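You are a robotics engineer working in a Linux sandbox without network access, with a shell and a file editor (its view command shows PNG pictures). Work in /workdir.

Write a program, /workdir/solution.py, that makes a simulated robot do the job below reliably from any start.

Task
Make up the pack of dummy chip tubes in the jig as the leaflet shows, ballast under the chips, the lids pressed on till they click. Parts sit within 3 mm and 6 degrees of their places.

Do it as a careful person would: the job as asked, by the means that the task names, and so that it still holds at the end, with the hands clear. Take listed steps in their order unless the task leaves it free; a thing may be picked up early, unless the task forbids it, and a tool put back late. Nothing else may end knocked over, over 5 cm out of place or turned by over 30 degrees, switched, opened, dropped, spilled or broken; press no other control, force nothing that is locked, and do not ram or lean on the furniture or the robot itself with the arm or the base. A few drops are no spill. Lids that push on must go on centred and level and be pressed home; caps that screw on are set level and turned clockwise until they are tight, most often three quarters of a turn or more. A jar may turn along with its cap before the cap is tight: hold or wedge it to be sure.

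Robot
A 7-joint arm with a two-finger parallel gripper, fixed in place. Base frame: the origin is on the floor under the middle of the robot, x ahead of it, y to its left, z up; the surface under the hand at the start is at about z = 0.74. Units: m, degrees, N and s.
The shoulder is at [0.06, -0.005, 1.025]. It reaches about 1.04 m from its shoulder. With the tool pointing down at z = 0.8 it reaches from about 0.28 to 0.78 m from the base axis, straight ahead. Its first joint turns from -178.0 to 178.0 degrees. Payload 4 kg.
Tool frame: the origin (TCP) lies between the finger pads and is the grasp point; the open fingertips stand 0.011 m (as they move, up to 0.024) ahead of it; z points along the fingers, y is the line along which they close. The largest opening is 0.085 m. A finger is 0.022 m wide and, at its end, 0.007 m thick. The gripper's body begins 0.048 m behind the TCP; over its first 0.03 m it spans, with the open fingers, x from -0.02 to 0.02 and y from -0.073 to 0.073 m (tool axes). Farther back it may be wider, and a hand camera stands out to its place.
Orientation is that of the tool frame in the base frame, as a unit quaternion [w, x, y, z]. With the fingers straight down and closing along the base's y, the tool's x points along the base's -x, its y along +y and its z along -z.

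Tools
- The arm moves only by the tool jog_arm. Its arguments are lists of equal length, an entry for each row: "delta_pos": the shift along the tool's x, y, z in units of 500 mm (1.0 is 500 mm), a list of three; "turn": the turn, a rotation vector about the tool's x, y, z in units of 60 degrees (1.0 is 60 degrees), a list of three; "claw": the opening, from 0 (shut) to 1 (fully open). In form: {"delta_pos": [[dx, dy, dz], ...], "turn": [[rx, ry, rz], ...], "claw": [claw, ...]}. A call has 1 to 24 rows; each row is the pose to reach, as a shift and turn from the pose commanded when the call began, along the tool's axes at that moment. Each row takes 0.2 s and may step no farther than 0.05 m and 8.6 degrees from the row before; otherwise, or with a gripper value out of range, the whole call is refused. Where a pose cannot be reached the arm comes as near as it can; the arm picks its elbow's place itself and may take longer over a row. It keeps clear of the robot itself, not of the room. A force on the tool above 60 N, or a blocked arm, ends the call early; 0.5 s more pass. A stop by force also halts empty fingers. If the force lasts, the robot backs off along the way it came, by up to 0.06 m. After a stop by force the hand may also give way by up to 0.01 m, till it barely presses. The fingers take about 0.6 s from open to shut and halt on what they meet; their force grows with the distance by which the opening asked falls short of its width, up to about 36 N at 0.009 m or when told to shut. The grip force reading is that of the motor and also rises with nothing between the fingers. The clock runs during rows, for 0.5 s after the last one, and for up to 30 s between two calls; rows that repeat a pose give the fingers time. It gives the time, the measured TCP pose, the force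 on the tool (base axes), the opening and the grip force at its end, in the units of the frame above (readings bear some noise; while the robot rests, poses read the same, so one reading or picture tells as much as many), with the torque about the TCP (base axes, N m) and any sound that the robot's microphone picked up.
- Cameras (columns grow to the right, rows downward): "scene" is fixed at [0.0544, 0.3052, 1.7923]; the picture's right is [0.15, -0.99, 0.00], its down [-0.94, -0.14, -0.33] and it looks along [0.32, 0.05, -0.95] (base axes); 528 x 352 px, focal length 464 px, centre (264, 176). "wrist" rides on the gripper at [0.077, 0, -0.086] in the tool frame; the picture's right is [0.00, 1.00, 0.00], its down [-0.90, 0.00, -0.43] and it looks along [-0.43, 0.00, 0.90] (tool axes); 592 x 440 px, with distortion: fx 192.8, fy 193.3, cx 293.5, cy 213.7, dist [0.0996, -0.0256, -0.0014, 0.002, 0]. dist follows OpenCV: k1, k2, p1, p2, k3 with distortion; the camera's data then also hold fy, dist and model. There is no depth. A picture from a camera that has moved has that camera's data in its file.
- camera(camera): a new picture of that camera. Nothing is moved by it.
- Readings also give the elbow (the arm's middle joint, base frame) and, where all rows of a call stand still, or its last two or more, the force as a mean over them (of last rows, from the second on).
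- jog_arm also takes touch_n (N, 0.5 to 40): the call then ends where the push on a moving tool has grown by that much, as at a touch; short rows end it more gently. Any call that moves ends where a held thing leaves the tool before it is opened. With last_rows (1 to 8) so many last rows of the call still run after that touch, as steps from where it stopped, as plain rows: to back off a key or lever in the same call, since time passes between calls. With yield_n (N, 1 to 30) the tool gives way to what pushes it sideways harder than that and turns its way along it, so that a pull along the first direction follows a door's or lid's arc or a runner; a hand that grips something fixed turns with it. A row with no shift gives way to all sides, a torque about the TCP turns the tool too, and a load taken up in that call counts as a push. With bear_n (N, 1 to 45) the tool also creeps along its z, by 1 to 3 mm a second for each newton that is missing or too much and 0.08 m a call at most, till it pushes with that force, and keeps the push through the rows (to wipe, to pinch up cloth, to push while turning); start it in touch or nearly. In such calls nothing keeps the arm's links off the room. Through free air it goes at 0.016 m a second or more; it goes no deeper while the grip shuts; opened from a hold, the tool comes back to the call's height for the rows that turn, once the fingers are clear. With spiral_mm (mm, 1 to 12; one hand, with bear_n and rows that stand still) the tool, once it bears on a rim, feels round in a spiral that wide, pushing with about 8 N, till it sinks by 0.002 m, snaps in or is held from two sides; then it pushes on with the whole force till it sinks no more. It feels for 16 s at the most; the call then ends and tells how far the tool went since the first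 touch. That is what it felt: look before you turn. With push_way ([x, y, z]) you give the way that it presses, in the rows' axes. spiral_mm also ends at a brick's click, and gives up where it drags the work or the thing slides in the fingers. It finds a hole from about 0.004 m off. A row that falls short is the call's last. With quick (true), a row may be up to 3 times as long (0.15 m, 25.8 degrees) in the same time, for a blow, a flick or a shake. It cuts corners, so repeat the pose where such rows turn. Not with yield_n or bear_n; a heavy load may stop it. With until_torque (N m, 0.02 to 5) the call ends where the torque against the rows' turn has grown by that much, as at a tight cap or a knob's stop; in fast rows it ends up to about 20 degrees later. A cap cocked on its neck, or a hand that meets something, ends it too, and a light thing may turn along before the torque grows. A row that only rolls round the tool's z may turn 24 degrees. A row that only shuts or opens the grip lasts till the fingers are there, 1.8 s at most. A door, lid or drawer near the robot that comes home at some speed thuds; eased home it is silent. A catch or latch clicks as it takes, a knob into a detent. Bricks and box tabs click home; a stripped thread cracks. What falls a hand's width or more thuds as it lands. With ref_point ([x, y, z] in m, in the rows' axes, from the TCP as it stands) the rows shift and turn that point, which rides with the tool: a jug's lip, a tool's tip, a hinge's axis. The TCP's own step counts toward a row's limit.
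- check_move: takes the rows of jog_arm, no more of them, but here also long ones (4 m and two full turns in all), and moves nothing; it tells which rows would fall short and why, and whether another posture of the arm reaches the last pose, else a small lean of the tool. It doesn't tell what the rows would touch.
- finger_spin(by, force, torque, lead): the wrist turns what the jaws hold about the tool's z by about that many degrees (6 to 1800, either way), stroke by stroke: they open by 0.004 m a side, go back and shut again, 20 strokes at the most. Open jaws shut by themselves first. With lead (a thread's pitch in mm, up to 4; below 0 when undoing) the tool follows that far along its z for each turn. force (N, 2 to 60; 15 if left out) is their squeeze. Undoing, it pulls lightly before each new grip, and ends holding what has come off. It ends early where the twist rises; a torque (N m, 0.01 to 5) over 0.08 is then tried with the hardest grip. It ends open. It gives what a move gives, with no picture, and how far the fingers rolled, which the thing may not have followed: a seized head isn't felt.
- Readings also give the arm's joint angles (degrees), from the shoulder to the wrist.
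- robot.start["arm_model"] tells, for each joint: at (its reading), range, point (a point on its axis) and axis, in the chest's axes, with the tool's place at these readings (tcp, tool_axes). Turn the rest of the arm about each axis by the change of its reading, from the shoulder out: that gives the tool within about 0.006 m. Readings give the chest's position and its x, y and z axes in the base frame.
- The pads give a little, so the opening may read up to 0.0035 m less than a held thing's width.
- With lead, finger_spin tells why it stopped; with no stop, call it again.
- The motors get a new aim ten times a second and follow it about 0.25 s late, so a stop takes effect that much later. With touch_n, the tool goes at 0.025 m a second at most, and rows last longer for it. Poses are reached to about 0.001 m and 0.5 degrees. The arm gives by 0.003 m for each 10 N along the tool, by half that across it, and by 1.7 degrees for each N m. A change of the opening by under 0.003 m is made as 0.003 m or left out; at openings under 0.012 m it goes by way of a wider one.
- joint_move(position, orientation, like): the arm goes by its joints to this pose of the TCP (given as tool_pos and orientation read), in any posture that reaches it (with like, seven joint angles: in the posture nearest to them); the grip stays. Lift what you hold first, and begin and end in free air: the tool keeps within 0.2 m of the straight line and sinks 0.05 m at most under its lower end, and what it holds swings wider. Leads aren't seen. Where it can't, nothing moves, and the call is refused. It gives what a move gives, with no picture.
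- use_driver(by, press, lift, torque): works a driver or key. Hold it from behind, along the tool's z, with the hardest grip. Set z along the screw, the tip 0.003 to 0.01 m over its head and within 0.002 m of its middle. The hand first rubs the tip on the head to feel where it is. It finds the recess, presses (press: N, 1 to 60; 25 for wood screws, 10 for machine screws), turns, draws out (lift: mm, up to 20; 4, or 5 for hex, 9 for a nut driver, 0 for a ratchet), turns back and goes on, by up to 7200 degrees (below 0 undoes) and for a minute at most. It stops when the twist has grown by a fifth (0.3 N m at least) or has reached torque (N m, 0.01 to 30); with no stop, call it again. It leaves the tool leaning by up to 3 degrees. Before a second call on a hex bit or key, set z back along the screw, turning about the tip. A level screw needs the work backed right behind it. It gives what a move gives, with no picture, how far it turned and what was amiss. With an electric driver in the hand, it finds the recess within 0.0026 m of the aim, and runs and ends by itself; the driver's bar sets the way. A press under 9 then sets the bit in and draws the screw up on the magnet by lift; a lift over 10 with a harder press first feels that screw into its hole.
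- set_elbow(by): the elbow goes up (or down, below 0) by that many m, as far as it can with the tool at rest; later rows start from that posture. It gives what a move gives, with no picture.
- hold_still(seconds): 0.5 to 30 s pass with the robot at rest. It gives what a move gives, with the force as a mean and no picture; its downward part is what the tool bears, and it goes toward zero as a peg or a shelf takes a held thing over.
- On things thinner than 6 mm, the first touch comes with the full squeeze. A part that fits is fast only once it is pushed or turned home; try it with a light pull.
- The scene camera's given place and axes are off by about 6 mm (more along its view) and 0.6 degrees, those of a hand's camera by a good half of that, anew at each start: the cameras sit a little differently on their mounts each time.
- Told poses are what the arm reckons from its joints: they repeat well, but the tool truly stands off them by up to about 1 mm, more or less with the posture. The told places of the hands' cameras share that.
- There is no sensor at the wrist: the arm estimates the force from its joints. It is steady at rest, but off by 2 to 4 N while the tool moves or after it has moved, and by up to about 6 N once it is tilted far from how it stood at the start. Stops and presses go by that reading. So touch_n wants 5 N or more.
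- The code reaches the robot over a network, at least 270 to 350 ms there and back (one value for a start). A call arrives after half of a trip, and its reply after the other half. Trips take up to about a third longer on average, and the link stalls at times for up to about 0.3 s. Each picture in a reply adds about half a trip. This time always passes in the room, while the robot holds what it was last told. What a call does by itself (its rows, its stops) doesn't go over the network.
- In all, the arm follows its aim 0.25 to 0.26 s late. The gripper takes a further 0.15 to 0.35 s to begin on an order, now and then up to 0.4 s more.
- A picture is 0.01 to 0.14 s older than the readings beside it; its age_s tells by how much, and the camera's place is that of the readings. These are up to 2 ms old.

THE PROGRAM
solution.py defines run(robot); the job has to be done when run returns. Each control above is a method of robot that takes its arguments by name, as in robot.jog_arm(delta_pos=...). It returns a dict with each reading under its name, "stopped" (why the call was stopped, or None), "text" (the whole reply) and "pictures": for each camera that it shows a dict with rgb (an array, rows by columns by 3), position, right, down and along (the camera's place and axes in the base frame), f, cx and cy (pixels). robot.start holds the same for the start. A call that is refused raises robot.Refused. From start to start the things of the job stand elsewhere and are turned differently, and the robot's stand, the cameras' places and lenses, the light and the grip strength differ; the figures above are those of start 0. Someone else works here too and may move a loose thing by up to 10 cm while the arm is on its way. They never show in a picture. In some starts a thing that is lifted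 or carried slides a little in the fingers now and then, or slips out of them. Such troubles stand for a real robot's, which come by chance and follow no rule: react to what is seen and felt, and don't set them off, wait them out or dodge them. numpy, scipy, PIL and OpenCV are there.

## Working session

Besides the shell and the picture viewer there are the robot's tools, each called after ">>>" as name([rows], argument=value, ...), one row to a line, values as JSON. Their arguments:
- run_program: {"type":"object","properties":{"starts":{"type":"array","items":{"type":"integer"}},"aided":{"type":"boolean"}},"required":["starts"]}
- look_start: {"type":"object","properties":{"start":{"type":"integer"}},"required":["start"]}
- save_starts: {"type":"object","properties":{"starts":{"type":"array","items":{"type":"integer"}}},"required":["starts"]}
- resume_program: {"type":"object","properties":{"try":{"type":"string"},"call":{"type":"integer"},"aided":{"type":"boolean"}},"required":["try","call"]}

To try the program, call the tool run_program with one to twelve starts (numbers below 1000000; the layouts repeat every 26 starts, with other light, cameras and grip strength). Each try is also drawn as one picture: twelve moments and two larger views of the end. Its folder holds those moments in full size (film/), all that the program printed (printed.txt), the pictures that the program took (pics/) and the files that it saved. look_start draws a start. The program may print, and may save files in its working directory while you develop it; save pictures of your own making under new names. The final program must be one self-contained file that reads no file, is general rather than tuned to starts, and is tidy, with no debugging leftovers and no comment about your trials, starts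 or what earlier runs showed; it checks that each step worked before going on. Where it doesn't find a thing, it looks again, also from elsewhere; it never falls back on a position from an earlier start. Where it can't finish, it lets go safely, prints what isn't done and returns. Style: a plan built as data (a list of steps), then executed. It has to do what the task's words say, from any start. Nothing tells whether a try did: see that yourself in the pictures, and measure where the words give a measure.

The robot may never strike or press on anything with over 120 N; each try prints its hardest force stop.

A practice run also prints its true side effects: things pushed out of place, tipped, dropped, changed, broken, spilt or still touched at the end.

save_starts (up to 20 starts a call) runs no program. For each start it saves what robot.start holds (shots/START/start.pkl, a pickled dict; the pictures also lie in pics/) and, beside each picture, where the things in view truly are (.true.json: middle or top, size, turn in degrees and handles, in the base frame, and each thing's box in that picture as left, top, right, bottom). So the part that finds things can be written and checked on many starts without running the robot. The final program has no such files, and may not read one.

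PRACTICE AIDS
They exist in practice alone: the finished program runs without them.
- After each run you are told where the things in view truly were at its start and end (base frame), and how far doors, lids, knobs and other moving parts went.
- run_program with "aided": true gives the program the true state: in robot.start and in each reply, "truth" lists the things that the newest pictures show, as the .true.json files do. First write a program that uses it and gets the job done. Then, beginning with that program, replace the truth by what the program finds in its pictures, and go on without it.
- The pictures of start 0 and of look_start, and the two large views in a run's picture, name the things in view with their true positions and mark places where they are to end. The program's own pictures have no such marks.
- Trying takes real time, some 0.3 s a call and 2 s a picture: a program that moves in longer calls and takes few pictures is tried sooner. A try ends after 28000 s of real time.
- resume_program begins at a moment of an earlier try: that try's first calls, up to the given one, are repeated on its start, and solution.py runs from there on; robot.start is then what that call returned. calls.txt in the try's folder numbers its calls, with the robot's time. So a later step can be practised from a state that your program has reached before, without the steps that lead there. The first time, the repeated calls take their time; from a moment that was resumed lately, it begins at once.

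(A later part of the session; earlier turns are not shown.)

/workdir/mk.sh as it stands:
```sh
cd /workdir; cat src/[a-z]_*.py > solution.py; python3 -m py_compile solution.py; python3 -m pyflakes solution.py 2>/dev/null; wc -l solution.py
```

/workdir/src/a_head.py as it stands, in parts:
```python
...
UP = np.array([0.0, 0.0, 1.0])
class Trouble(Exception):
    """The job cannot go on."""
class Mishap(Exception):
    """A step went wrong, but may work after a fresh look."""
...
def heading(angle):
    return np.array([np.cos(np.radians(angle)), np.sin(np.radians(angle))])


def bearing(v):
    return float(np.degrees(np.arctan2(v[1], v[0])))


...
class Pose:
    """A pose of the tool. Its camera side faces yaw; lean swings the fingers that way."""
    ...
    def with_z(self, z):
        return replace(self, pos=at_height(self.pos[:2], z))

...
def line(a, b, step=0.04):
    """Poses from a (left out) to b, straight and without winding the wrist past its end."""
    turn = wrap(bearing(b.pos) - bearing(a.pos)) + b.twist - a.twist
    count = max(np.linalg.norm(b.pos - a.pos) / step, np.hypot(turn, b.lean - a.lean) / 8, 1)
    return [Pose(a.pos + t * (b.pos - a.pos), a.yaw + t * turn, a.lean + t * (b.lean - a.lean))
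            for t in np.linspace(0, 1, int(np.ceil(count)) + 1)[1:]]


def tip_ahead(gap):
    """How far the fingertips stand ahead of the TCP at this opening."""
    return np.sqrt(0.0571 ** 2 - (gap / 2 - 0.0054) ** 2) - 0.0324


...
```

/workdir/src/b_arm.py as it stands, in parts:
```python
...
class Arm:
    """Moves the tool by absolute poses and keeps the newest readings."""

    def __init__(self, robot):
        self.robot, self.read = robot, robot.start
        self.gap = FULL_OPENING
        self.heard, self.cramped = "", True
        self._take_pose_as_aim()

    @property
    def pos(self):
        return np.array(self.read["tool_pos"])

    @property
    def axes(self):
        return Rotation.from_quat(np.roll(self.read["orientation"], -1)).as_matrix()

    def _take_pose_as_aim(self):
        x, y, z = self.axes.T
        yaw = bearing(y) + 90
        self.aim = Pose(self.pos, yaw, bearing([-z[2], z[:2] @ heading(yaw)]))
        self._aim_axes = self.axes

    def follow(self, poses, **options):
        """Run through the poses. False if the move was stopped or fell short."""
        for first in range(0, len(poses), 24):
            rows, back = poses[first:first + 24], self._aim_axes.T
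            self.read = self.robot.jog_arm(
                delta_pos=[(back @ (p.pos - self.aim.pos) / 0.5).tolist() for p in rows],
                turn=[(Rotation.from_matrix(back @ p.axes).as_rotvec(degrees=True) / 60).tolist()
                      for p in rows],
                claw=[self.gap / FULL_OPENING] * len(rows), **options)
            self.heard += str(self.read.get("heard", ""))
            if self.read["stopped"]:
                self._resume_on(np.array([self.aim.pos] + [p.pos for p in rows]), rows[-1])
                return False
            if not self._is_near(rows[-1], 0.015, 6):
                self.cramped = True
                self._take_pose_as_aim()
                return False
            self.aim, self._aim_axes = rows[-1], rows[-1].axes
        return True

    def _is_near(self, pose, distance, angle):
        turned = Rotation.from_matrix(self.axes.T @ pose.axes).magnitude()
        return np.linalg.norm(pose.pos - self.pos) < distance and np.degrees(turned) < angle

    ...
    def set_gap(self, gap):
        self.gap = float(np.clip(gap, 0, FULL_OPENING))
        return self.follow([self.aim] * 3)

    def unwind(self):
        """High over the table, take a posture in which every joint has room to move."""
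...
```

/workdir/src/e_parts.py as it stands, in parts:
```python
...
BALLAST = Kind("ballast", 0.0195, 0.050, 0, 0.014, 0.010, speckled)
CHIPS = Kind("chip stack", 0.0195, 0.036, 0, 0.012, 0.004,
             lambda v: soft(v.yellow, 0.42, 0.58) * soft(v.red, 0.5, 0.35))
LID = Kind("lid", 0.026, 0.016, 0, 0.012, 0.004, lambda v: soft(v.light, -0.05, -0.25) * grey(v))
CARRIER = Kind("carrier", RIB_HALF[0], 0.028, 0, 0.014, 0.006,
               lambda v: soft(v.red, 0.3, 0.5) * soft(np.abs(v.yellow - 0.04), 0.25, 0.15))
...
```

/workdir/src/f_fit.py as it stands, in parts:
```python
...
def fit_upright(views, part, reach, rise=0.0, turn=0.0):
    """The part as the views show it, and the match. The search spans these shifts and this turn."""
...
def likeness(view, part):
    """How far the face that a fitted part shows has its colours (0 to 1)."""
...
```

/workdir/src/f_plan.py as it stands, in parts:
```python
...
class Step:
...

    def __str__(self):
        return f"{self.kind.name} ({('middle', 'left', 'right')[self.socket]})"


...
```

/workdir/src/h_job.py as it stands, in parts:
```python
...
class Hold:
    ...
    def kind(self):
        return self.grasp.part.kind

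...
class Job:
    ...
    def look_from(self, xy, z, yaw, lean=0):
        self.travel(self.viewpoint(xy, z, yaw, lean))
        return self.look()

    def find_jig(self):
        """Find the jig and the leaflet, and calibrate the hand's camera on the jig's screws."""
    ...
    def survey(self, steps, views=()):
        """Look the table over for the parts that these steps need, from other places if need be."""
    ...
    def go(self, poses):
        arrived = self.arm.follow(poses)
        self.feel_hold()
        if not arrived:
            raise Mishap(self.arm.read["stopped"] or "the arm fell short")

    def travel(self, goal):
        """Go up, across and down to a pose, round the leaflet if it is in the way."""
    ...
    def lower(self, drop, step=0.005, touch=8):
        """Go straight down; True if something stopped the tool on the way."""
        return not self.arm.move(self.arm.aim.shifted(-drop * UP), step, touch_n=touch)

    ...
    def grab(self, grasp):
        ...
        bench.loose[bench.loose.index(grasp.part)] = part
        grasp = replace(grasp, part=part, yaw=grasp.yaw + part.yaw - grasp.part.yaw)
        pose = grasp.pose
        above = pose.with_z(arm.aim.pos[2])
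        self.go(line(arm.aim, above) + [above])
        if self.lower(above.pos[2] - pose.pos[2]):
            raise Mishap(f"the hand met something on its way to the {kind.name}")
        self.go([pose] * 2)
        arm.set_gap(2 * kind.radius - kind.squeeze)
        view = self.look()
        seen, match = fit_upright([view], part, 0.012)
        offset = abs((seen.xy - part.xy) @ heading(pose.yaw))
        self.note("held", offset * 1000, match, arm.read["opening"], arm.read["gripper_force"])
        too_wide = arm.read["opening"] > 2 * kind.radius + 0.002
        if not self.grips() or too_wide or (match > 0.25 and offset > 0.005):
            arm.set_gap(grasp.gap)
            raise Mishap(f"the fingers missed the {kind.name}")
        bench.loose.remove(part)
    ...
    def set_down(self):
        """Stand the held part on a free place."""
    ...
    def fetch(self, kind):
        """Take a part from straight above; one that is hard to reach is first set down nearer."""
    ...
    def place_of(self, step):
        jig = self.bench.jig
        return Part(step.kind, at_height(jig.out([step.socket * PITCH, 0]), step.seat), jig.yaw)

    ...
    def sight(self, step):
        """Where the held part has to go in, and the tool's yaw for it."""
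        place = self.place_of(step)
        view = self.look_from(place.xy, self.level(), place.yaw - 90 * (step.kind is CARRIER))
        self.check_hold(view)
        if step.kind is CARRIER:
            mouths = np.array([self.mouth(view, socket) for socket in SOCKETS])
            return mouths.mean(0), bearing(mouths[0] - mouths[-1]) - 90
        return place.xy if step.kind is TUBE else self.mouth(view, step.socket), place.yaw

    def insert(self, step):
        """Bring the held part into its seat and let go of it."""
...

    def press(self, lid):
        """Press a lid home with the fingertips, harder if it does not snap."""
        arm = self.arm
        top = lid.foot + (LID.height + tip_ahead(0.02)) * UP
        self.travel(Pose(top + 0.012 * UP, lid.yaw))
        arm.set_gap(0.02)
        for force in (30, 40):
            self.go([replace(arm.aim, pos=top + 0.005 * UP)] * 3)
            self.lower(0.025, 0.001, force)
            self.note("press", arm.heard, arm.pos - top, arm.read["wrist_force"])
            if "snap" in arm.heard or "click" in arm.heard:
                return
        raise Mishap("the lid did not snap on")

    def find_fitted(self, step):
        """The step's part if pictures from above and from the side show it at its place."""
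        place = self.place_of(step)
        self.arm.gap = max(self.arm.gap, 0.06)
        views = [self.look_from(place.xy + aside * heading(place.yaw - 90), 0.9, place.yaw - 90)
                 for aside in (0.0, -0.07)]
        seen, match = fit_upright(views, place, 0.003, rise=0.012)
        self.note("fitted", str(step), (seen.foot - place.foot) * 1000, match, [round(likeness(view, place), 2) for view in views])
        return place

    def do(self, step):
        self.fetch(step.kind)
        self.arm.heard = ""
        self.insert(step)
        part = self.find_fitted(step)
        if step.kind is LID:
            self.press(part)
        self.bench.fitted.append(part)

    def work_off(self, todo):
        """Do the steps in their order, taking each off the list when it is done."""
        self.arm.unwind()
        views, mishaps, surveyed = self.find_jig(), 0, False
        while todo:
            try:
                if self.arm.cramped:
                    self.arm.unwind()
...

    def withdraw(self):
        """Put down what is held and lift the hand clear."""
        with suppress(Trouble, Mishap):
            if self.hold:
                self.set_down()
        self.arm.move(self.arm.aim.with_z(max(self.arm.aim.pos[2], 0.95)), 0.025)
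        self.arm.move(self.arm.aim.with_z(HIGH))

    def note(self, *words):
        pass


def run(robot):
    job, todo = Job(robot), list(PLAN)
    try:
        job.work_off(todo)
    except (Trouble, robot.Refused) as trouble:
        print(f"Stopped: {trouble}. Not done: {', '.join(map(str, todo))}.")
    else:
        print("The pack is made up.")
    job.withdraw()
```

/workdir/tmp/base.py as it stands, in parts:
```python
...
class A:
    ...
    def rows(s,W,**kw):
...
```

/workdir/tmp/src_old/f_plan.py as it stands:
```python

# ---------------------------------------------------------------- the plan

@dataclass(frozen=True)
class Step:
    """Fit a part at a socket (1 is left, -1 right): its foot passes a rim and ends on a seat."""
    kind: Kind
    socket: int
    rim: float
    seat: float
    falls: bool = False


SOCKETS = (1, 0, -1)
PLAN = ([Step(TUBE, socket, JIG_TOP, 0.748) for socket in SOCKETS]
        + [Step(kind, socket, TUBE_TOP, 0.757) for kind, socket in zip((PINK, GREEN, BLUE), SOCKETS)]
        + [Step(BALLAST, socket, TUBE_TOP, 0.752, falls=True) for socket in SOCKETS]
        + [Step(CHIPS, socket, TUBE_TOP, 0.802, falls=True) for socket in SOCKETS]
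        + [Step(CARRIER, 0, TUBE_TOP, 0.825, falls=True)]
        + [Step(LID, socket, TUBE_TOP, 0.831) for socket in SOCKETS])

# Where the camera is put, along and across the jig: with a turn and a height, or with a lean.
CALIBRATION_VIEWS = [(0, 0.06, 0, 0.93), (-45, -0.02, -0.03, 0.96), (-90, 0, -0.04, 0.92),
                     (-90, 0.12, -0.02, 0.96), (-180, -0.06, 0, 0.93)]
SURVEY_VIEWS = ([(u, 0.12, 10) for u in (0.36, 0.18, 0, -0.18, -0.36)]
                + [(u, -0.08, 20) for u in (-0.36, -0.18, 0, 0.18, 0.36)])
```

```bash
cd /workdir && for s in 4 9; do echo == $s; grep -a 'fitted\|MISHAP\|STOP\|survey [0-9]\|press' runs/018_start$s/notes.txt | cut -c1-200; grep -a ' hold ' runs/018_start$s/notes.txt | awk '{printf "%s/%s ",$3,$4}'; echo;  grep -a ' held ' runs/018_start$s/notes.txt | awk '{printf "%.1f/%.2f/%.1f/%s ",$3,$4,$5*1000,$6}'; echo; done; grep -a -B12 -A3 'MISHAP' runs/018_start4/notes.txt | cut -c1-200
```

```text
== 4
t72 survey 16 16
t119 pic 20 find_fitted
t122 pic 21 find_fitted
t122 fitted tube (left) [0.45 0.6  1.8 ] 0.4969 [0.92, 0.0]
t185 pic 28 find_fitted
t188 pic 29 find_fitted
t188 fitted tube (middle) [0.15 0.6  1.5 ] 0.4949 [0.97, 0.0]
t233 MISHAP the tube has moved in the fingers
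t282 pic 39 find_fitted
t285 pic 40 find_fitted
t285 fitted tube (right) [0.525 0.675 1.8  ] 0.4745 [0.98, 0.0]
t327 pic 45 find_fitted
t330 pic 46 find_fitted
t330 fitted pink sleeve (left) [0.4312 0.675  1.425 ] 0.5156 [0.0, 0.63]
t372 pic 51 find_fitted
t374 pic 52 find_fitted
t374 fitted green sleeve (middle) [0.6   0.975 1.5  ] 0.4726 [0.0, 0.81]
t444 pic 59 find_fitted
t447 pic 60 find_fitted
t447 fitted blue sleeve (right) [0.9  1.35 3.3 ] 0.4697 [0.0, 0.51]
t485 pic 65 find_fitted
t488 pic 66 find_fitted
t488 fitted ballast (left) [ 0.75  -2.025  0.6  ] 0.3728 [1.0, 0.0]
t526 pic 71 find_fitted
t528 pic 72 find_fitted
t528 fitted ballast (middle) [0.6188 1.3875 9.675 ] 0.3638 [1.0, 0.01]
t596 pic 79 find_fitted
t599 pic 80 find_fitted
t599 fitted ballast (right) [ 0.75   0.375 -0.3  ] 0.355 [1.0, 0.0]
t637 pic 85 find_fitted
t640 pic 86 find_fitted
t640 fitted chip stack (left) [  2.25   -1.725 -10.2  ] 0.3881 [1.0, 0.0]
t680 pic 91 find_fitted
t683 pic 92 find_fitted
t683 fitted chip stack (middle) [-1.65   0.675  6.9  ] 0.4508 [1.0, 0.0]
t721 pic 97 find_fitted
t724 pic 98 find_fitted
t724 fitted chip stack (right) [ 0.45  0.9  -3.3 ] 0.4467 [1.0, 0.0]
t740 STOP/HEARD stopped in row 8: the held thing left the tool; the commande thud [0.4661 0.2338 0.7812] [0.4778 0.2573 0.9126] 0.0045
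t742 MISHAP the carrier slipped out of the fingers
t777 survey 4 4
t815 pic 115 find_fitted
t818 pic 116 find_fitted
t818 fitted carrier (middle) [0.45  0.825 0.   ] 0.408 [1.0, 0.5]
t859 pic 121 find_fitted
t862 pic 122 find_fitted
t862 fitted lid (left) [ 0.3   -0.225  1.8  ] 0.518 [1.0, 0.0]
t876 STOP/HEARD  snap [0.5671 0.3541 0.8763] [0.5684 0.3547 0.8707] 0.0208
t876 press snap [ 0.0013  0.0008 -0.0008] [-4.2, -3.3, 25.1]
t879 STOP/HEARD   [0.5684 0.3547 0.8707] [0.5677 0.3545 1.0827] 0.0205
t922 pic 127 find_fitted
t925 pic 128 find_fitted
t925 fitted lid (middle) [0.825 0.825 1.8  ] 0.4606 [1.0, 0.0]
t940 STOP/HEARD  snap [0.5671 0.2793 0.8761] [0.5682 0.2795 0.8707] 0.0205
t940 press snap [ 0.0012 -0.0004 -0.0008] [-5.1, -2.5, 27.2]
t942 STOP/HEARD   [0.5682 0.2795 0.8707] [0.5669 0.2787 1.0817] 0.0195
t986 pic 133 find_fitted
t989 pic 134 find_fitted
t989 fitted lid (right) [0.45  0.675 1.2  ] 0.5869 [1.0, 0.0]
t1003 press snap [ 0.0006  0.0021 -0.0003] [-0.2, 1.1, 3.4]
0.25/0.5125 0.25/0.5246 0.25/0.5727 0.0/0.5143 6.0/0.2721 0.25/0.5235 0.25/0.4424 0.0/0.8212 0.0/0.8406 0.0/0.8562 0.0/0.8609 0.0/0.8112 0.0/0.8452 0.0/0.9246 0.0/0.8495 0.0/0.8963 0.0/0.8687 0.0/0.8901 0.0/0.8755 -0.25/0.5691 -0.25/0.5382 0.0/0.5085 -0.25/0.4869 -0.25/0.4679 -0.25/0.4856 0.25/0.7479 -0.5/0.6037 0.0/0.5188 0.25/0.5761 0.0/0.5141 0.25/0.4328 0.0/0.4309 0.0/0.4076 
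1.8/0.35/44.8/14.1 1.4/0.33/45.1/14.2 1.4/0.32/44.8/13.7 0.5/0.32/44.5/13.8 1.7/0.32/44.5/14.3 0.0/0.31/44.5/11.3 0.5/0.48/49.9/9.4 0.6/0.40/49.9/10.3 0.2/0.45/49.9/10.0 0.4/0.44/49.6/10.3 0.9/0.38/38.7/33.0 0.5/0.41/38.1/33.1 0.0/0.35/38.7/31.5 0.7/0.39/38.7/34.1 1.2/0.46/38.4/17.7 1.5/0.50/38.4/16.8 1.3/0.44/38.7/18.1 0.9/0.40/9.9/24.5 0.0/0.00/0.0/8: 0.9/0.41/9.9/24.7 0.4/0.46/51.2/19.3 0.5/0.49/51.2/19.6 1.0/0.57/51.5/19.1 
== 9
t69 survey 16 16
t116 pic 20 find_fitted
t119 pic 21 find_fitted
t119 fitted tube (left) [ 0.1313 -0.15    1.8   ] 0.4314 [0.98, 0.0]
t181 pic 28 find_fitted
t184 pic 29 find_fitted
t184 fitted tube (middle) [-0.525  0.525  0.6  ] 0.4506 [0.99, 0.0]
t200 MISHAP the fingers missed the tube
t234 survey 14 14
t305 pic 48 find_fitted
t308 pic 49 find_fitted
t308 fitted tube (right) [ 0.6  -0.45  0.6 ] 0.4895 [1.0, 0.0]
t348 pic 54 find_fitted
t351 pic 55 find_fitted
t351 fitted pink sleeve (left) [0.825 0.45  1.2  ] 0.5428 [0.0, 0.5]
t391 pic 60 find_fitted
t394 pic 61 find_fitted
t394 fitted green sleeve (middle) [0.45  0.825 1.5  ] 0.5591 [0.0, 0.51]
t434 pic 66 find_fitted
t437 pic 67 find_fitted
t437 fitted blue sleeve (right) [0.45 0.45 2.1 ] 0.5912 [0.0, 0.75]
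t474 pic 72 find_fitted
t477 pic 73 find_fitted
t477 fitted ballast (left) [ 1.5375  0.2813 11.1   ] 0.3457 [1.0, 0.02]
t514 pic 78 find_fitted
t516 pic 79 find_fitted
t516 fitted ballast (middle) [ 0.75 -0.45  0.9 ] 0.3427 [1.0, 0.04]
t553 pic 84 find_fitted
t556 pic 85 find_fitted
t556 fitted ballast (right) [-0.6   -0.525  3.   ] 0.3434 [1.0, 0.0]
t593 pic 90 find_fitted
t595 pic 91 find_fitted
t595 fitted chip stack (left) [  2.025  -0.075 -10.8  ] 0.4398 [1.0, 0.0]
t633 pic 96 find_fitted
t636 pic 97 find_fitted
t636 fitted chip stack (middle) [-0.6  2.1  4.8] 0.4803 [1.0, 0.0]
t672 pic 102 find_fitted
t674 pic 103 find_fitted
t674 fitted chip stack (right) [-0.3   -2.475 -0.6  ] 0.456 [1.0, 0.0]
t707 pic 108 find_fitted
t710 pic 109 find_fitted
t710 fitted carrier (middle) [0.675 0.675 0.6  ] 0.536 [1.0, 0.5]
t750 pic 114 find_fitted
t752 pic 115 find_fitted
t752 fitted lid (left) [1.125 0.225 1.2  ] 0.5394 [1.0, 0.0]
t766 STOP/HEARD  snap [0.5657 0.2029 0.876 ] [0.5675 0.2031 0.8707] 0.0209
t766 press snap [ 0.0008 -0.0007 -0.0008] [-4.2, -2.5, 29.8]
t769 STOP/HEARD   [0.5675 0.2031 0.8707] [0.5664 0.2037 1.0823] 0.02
t814 pic 120 find_fitted
t816 pic 121 find_fitted
t816 fitted lid (middle) [0.825 0.375 1.2  ] 0.4917 [1.0, 0.0]
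t830 press snap [ 0.0015  0.0003 -0.0003] [-0.1, 0.9, 3.1]
t898 pic 128 find_fitted
t901 pic 129 find_fitted
t901 fitted lid (right) [ 0.675 -0.075  0.6  ] 0.6033 [1.0, 0.0]
t915 press snap [ 0.001  -0.0001 -0.0002] [0.6, 0.3, 2.2]
0.25/0.4834 -0.25/0.4675 0.25/0.4478 0.25/0.4291 -0.5/0.4533 -0.5/0.4466 -0.25/0.7398 -0.25/0.7415 -0.25/0.7609 -0.25/0.7819 0.0/0.8331 0.0/0.8319 0.0/0.8883 0.0/0.812 0.0/0.8435 0.0/0.8466 0.0/0.8324 0.0/0.8237 1.5/0.4352 1.5/0.44 -0.25/0.541 1.5/0.5149 -0.5/0.6244 -0.5/0.6223 0.5/0.7532 -0.5/0.6176 -0.25/0.447 -0.25/0.5114 -0.25/0.4945 -0.25/0.384 -0.25/0.5883 0.25/0.5152 
1.0/0.41/43.9/18.3 1.1/0.37/44.5/16.8 0.2/0.35/44.5/18.3 9.9/0.13/40.9/0.1 0.2/0.58/44.8/21.5 0.3/0.35/44.8/20.3 0.1/0.57/49.7/13.7 1.6/0.45/49.1/10.1 0.1/0.50/49.7/14.5 1.0/0.50/38.9/34.7 0.1/0.43/38.3/34.6 2.4/0.31/38.3/32.2 2.0/0.47/38.9/18.6 1.4/0.47/38.3/19.6 1.8/0.42/38.9/18.5 0.6/0.48/10.1/23.0 0.4/0.51/50.8/20.6 0.3/0.54/50.8/19.6 0.1/0.37/50.8/18.9 0.0/0.46/50.8/19.5 
t192 pic 30 grab
t192 see tube 0.4257 [-0.0014 -0.0022  0.    ]
t202 pic 31 grab
t202 held 0.4697 0.3194 0.0445 13.8
t202 set_down [0.667  0.2798]
t216 grasp tube [0.667  0.2798] 30.0 0 0.063 18.2
t220 pic 32 grab
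t220 see tube 0.3632 [-0.0002  0.002   0.    ]
t229 pic 33 grab
t229 held 1.7175 0.3175 0.0445 14.3
t233 pic 34 sight
t233 hold 6.0 0.2721
t233 MISHAP the tube has moved in the fingers
t233 set_down [0.667  0.2798]
t247 grasp tube [0.667  0.2798] 30.0 0 0.063 18.2
t250 pic 35 grab
--
t712 pic 96 insert
t712 hold -0.25 0.4856
t714 down False [ 0.4655  0.6122 15.3258] [0.2, 0.8, 1.0]
t721 pic 97 find_fitted
t724 pic 98 find_fitted
t724 fitted chip stack (right) [ 0.45  0.9  -3.3 ] 0.4467 [1.0, 0.0]
t724 grasp carrier [0.471  0.2679] -32.3811 0 0.028 16.1159
t727 pic 99 grab
t727 see carrier 0.6974 [-0.0008 -0.0002  0.    ]
t738 pic 100 grab
t738 held 0.8832 0.402 0.0099 24.5
t740 STOP/HEARD stopped in row 8: the held thing left the tool; the commande thud [0.4661 0.2338 0.7812] [0.4778 0.2573 0.9126] 0.0045
t742 MISHAP the carrier slipped out of the fingers
t746 pic 101 survey
t749 pic 102 survey
t753 pic 103 survey
```

```bash
cd /workdir && cat > tmp/ed.py <<'EOF'
def sub(path, old, new):
    path='/workdir/src/'+path; s=open(path).read(); assert s.count(old)==1,(path,old,s.count(old)); open(path,'w').write(s.replace(old,new))
def between(path, a, b, new):
    path='/workdir/src/'+path; s=open(path).read(); i=s.index(a); j=s.index(b,i) if b else len(s); open(path,'w').write(s[:i]+new+s[j:])
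EOF
cd tmp && python3 - <<'EOF'
from ed import *
sub('b_arm.py','if not self._is_near(rows[-1], 0.015, 6):','if "touch_n" not in options and not self._is_near(rows[-1], 0.015, 6):')
sub('f_plan.py','''    def __str__(self):''','''    @property
    def turn(self):
        """The tool's yaw at work, counted from the jig's."""
        return -90 if self.kind is CARRIER else 0

    def __str__(self):''')
sub('h_job.py','''place.yaw - 90 * (step.kind is CARRIER))''','''place.yaw + step.turn)''')
sub('h_job.py','''bearing(mouths[0] - mouths[-1]) - 90''','''bearing(mouths[0] - mouths[-1]) + step.turn''')
sub('h_job.py','''        arm.set_gap(2 * kind.radius - kind.squeeze)
''','''        arm.heard = ""
        arm.set_gap(2 * kind.radius - kind.squeeze)
        if "crack" in arm.heard:
            arm.set_gap(grasp.gap)
            raise Trouble(f"the {kind.name} cracked in the fingers")
''')
between('h_job.py','    def press(self','    def withdraw','''    def press(self, lid):
        """Press a lid home with the fingertips, harder if it does not snap."""
        arm = self.arm
        top = lid.foot + (LID.height + tip_ahead(0.02)) * UP
        self.travel(Pose(top + 0.012 * UP, lid.yaw))
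        arm.set_gap(0.02)
        for force in (28, 40):
            self.go([replace(arm.aim, pos=top + 0.005 * UP)] * 3)
            self.lower(0.008 + force / 1200, 0.0014, force)
            self.note("press", arm.heard, arm.pos - top, arm.read["wrist_force"])
            self.go(line(arm.aim, arm.aim.with_z(top[2] + 0.012), 0.01))
            if "snap" in arm.heard or "click" in arm.heard:
                return
        raise Mishap("it did not snap on")

    def is_fitted(self, step):
        """Whether pictures from the side and from above show the step's part in its place."""
        place = self.place_of(step)
        self.arm.gap = max(self.arm.gap, 0.06)
        for yaw in (place.yaw + step.turn, place.yaw - 90 - step.turn):
            views = [self.look_from(place.xy + aside * heading(yaw), 0.9, yaw) for aside in (0.075, 0)]
            seen, match = fit_upright(views, place, 0.003, rise=0.012)
            self.note("fitted", str(step), (seen.foot - place.foot) * 1000, match, [round(likeness(view, place), 2) for view in views])
            inside = step.kind in (BALLAST, CHIPS)
            seated = inside or (match > 0.2 and abs(seen.foot[2] - step.seat) < 0.006)
            if seated and max(likeness(view, place) for view in views) > 0.3:
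                return True
        return False

    # -------- the whole job

    def recover(self, todo):
        """Get ready to try the next step again; True if its part is in its place after all."""
        if self.arm.cramped:
            self.arm.unwind()
        if self.hold:
            self.set_down()
        elif self.is_fitted(todo[0]):
            return True
        else:
            self.survey(todo)
        return False

    def do_next(self, todo):
        step = todo[0]
        for attempt in range(7):
            try:
                if not (attempt and self.recover(todo)):
                    self.fetch(step.kind)
                    self.insert(step)
                    if not self.is_fitted(step):
                        raise Trouble(f"the {step} is not seen in its place")
                if step.kind is LID:
                    self.press(self.place_of(step))
                return
            except Mishap as mishap:
                print(f"{step}: {mishap}")
                self.note("MISHAP", mishap)
        raise Trouble(f"the {step} failed time after time")

    def work_off(self, todo):
        """Do the steps in their order, taking each off the list when it is done."""
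        self.arm.unwind()
        self.survey(todo, self.find_jig())
        while todo:
            self.do_next(todo)
            self.bench.fitted.append(self.place_of(todo.pop(0)))

''')
sub('h_job.py','except (Trouble, robot.Refused) as trouble','except (Trouble, Mishap, robot.Refused) as trouble')
EOF
cd ..; sh mk.sh; cat > tmp/ev.sh <<'EOF'
# summary of events per run dir
for d in "$@"; do echo "== $d: $(tr '\n' ';' < $d/printed.txt | cut -c1-500)"; grep -a 'STOP' $d/notes.txt | cut -c1-220; done
EOF
```

```text
1248 solution.py
```

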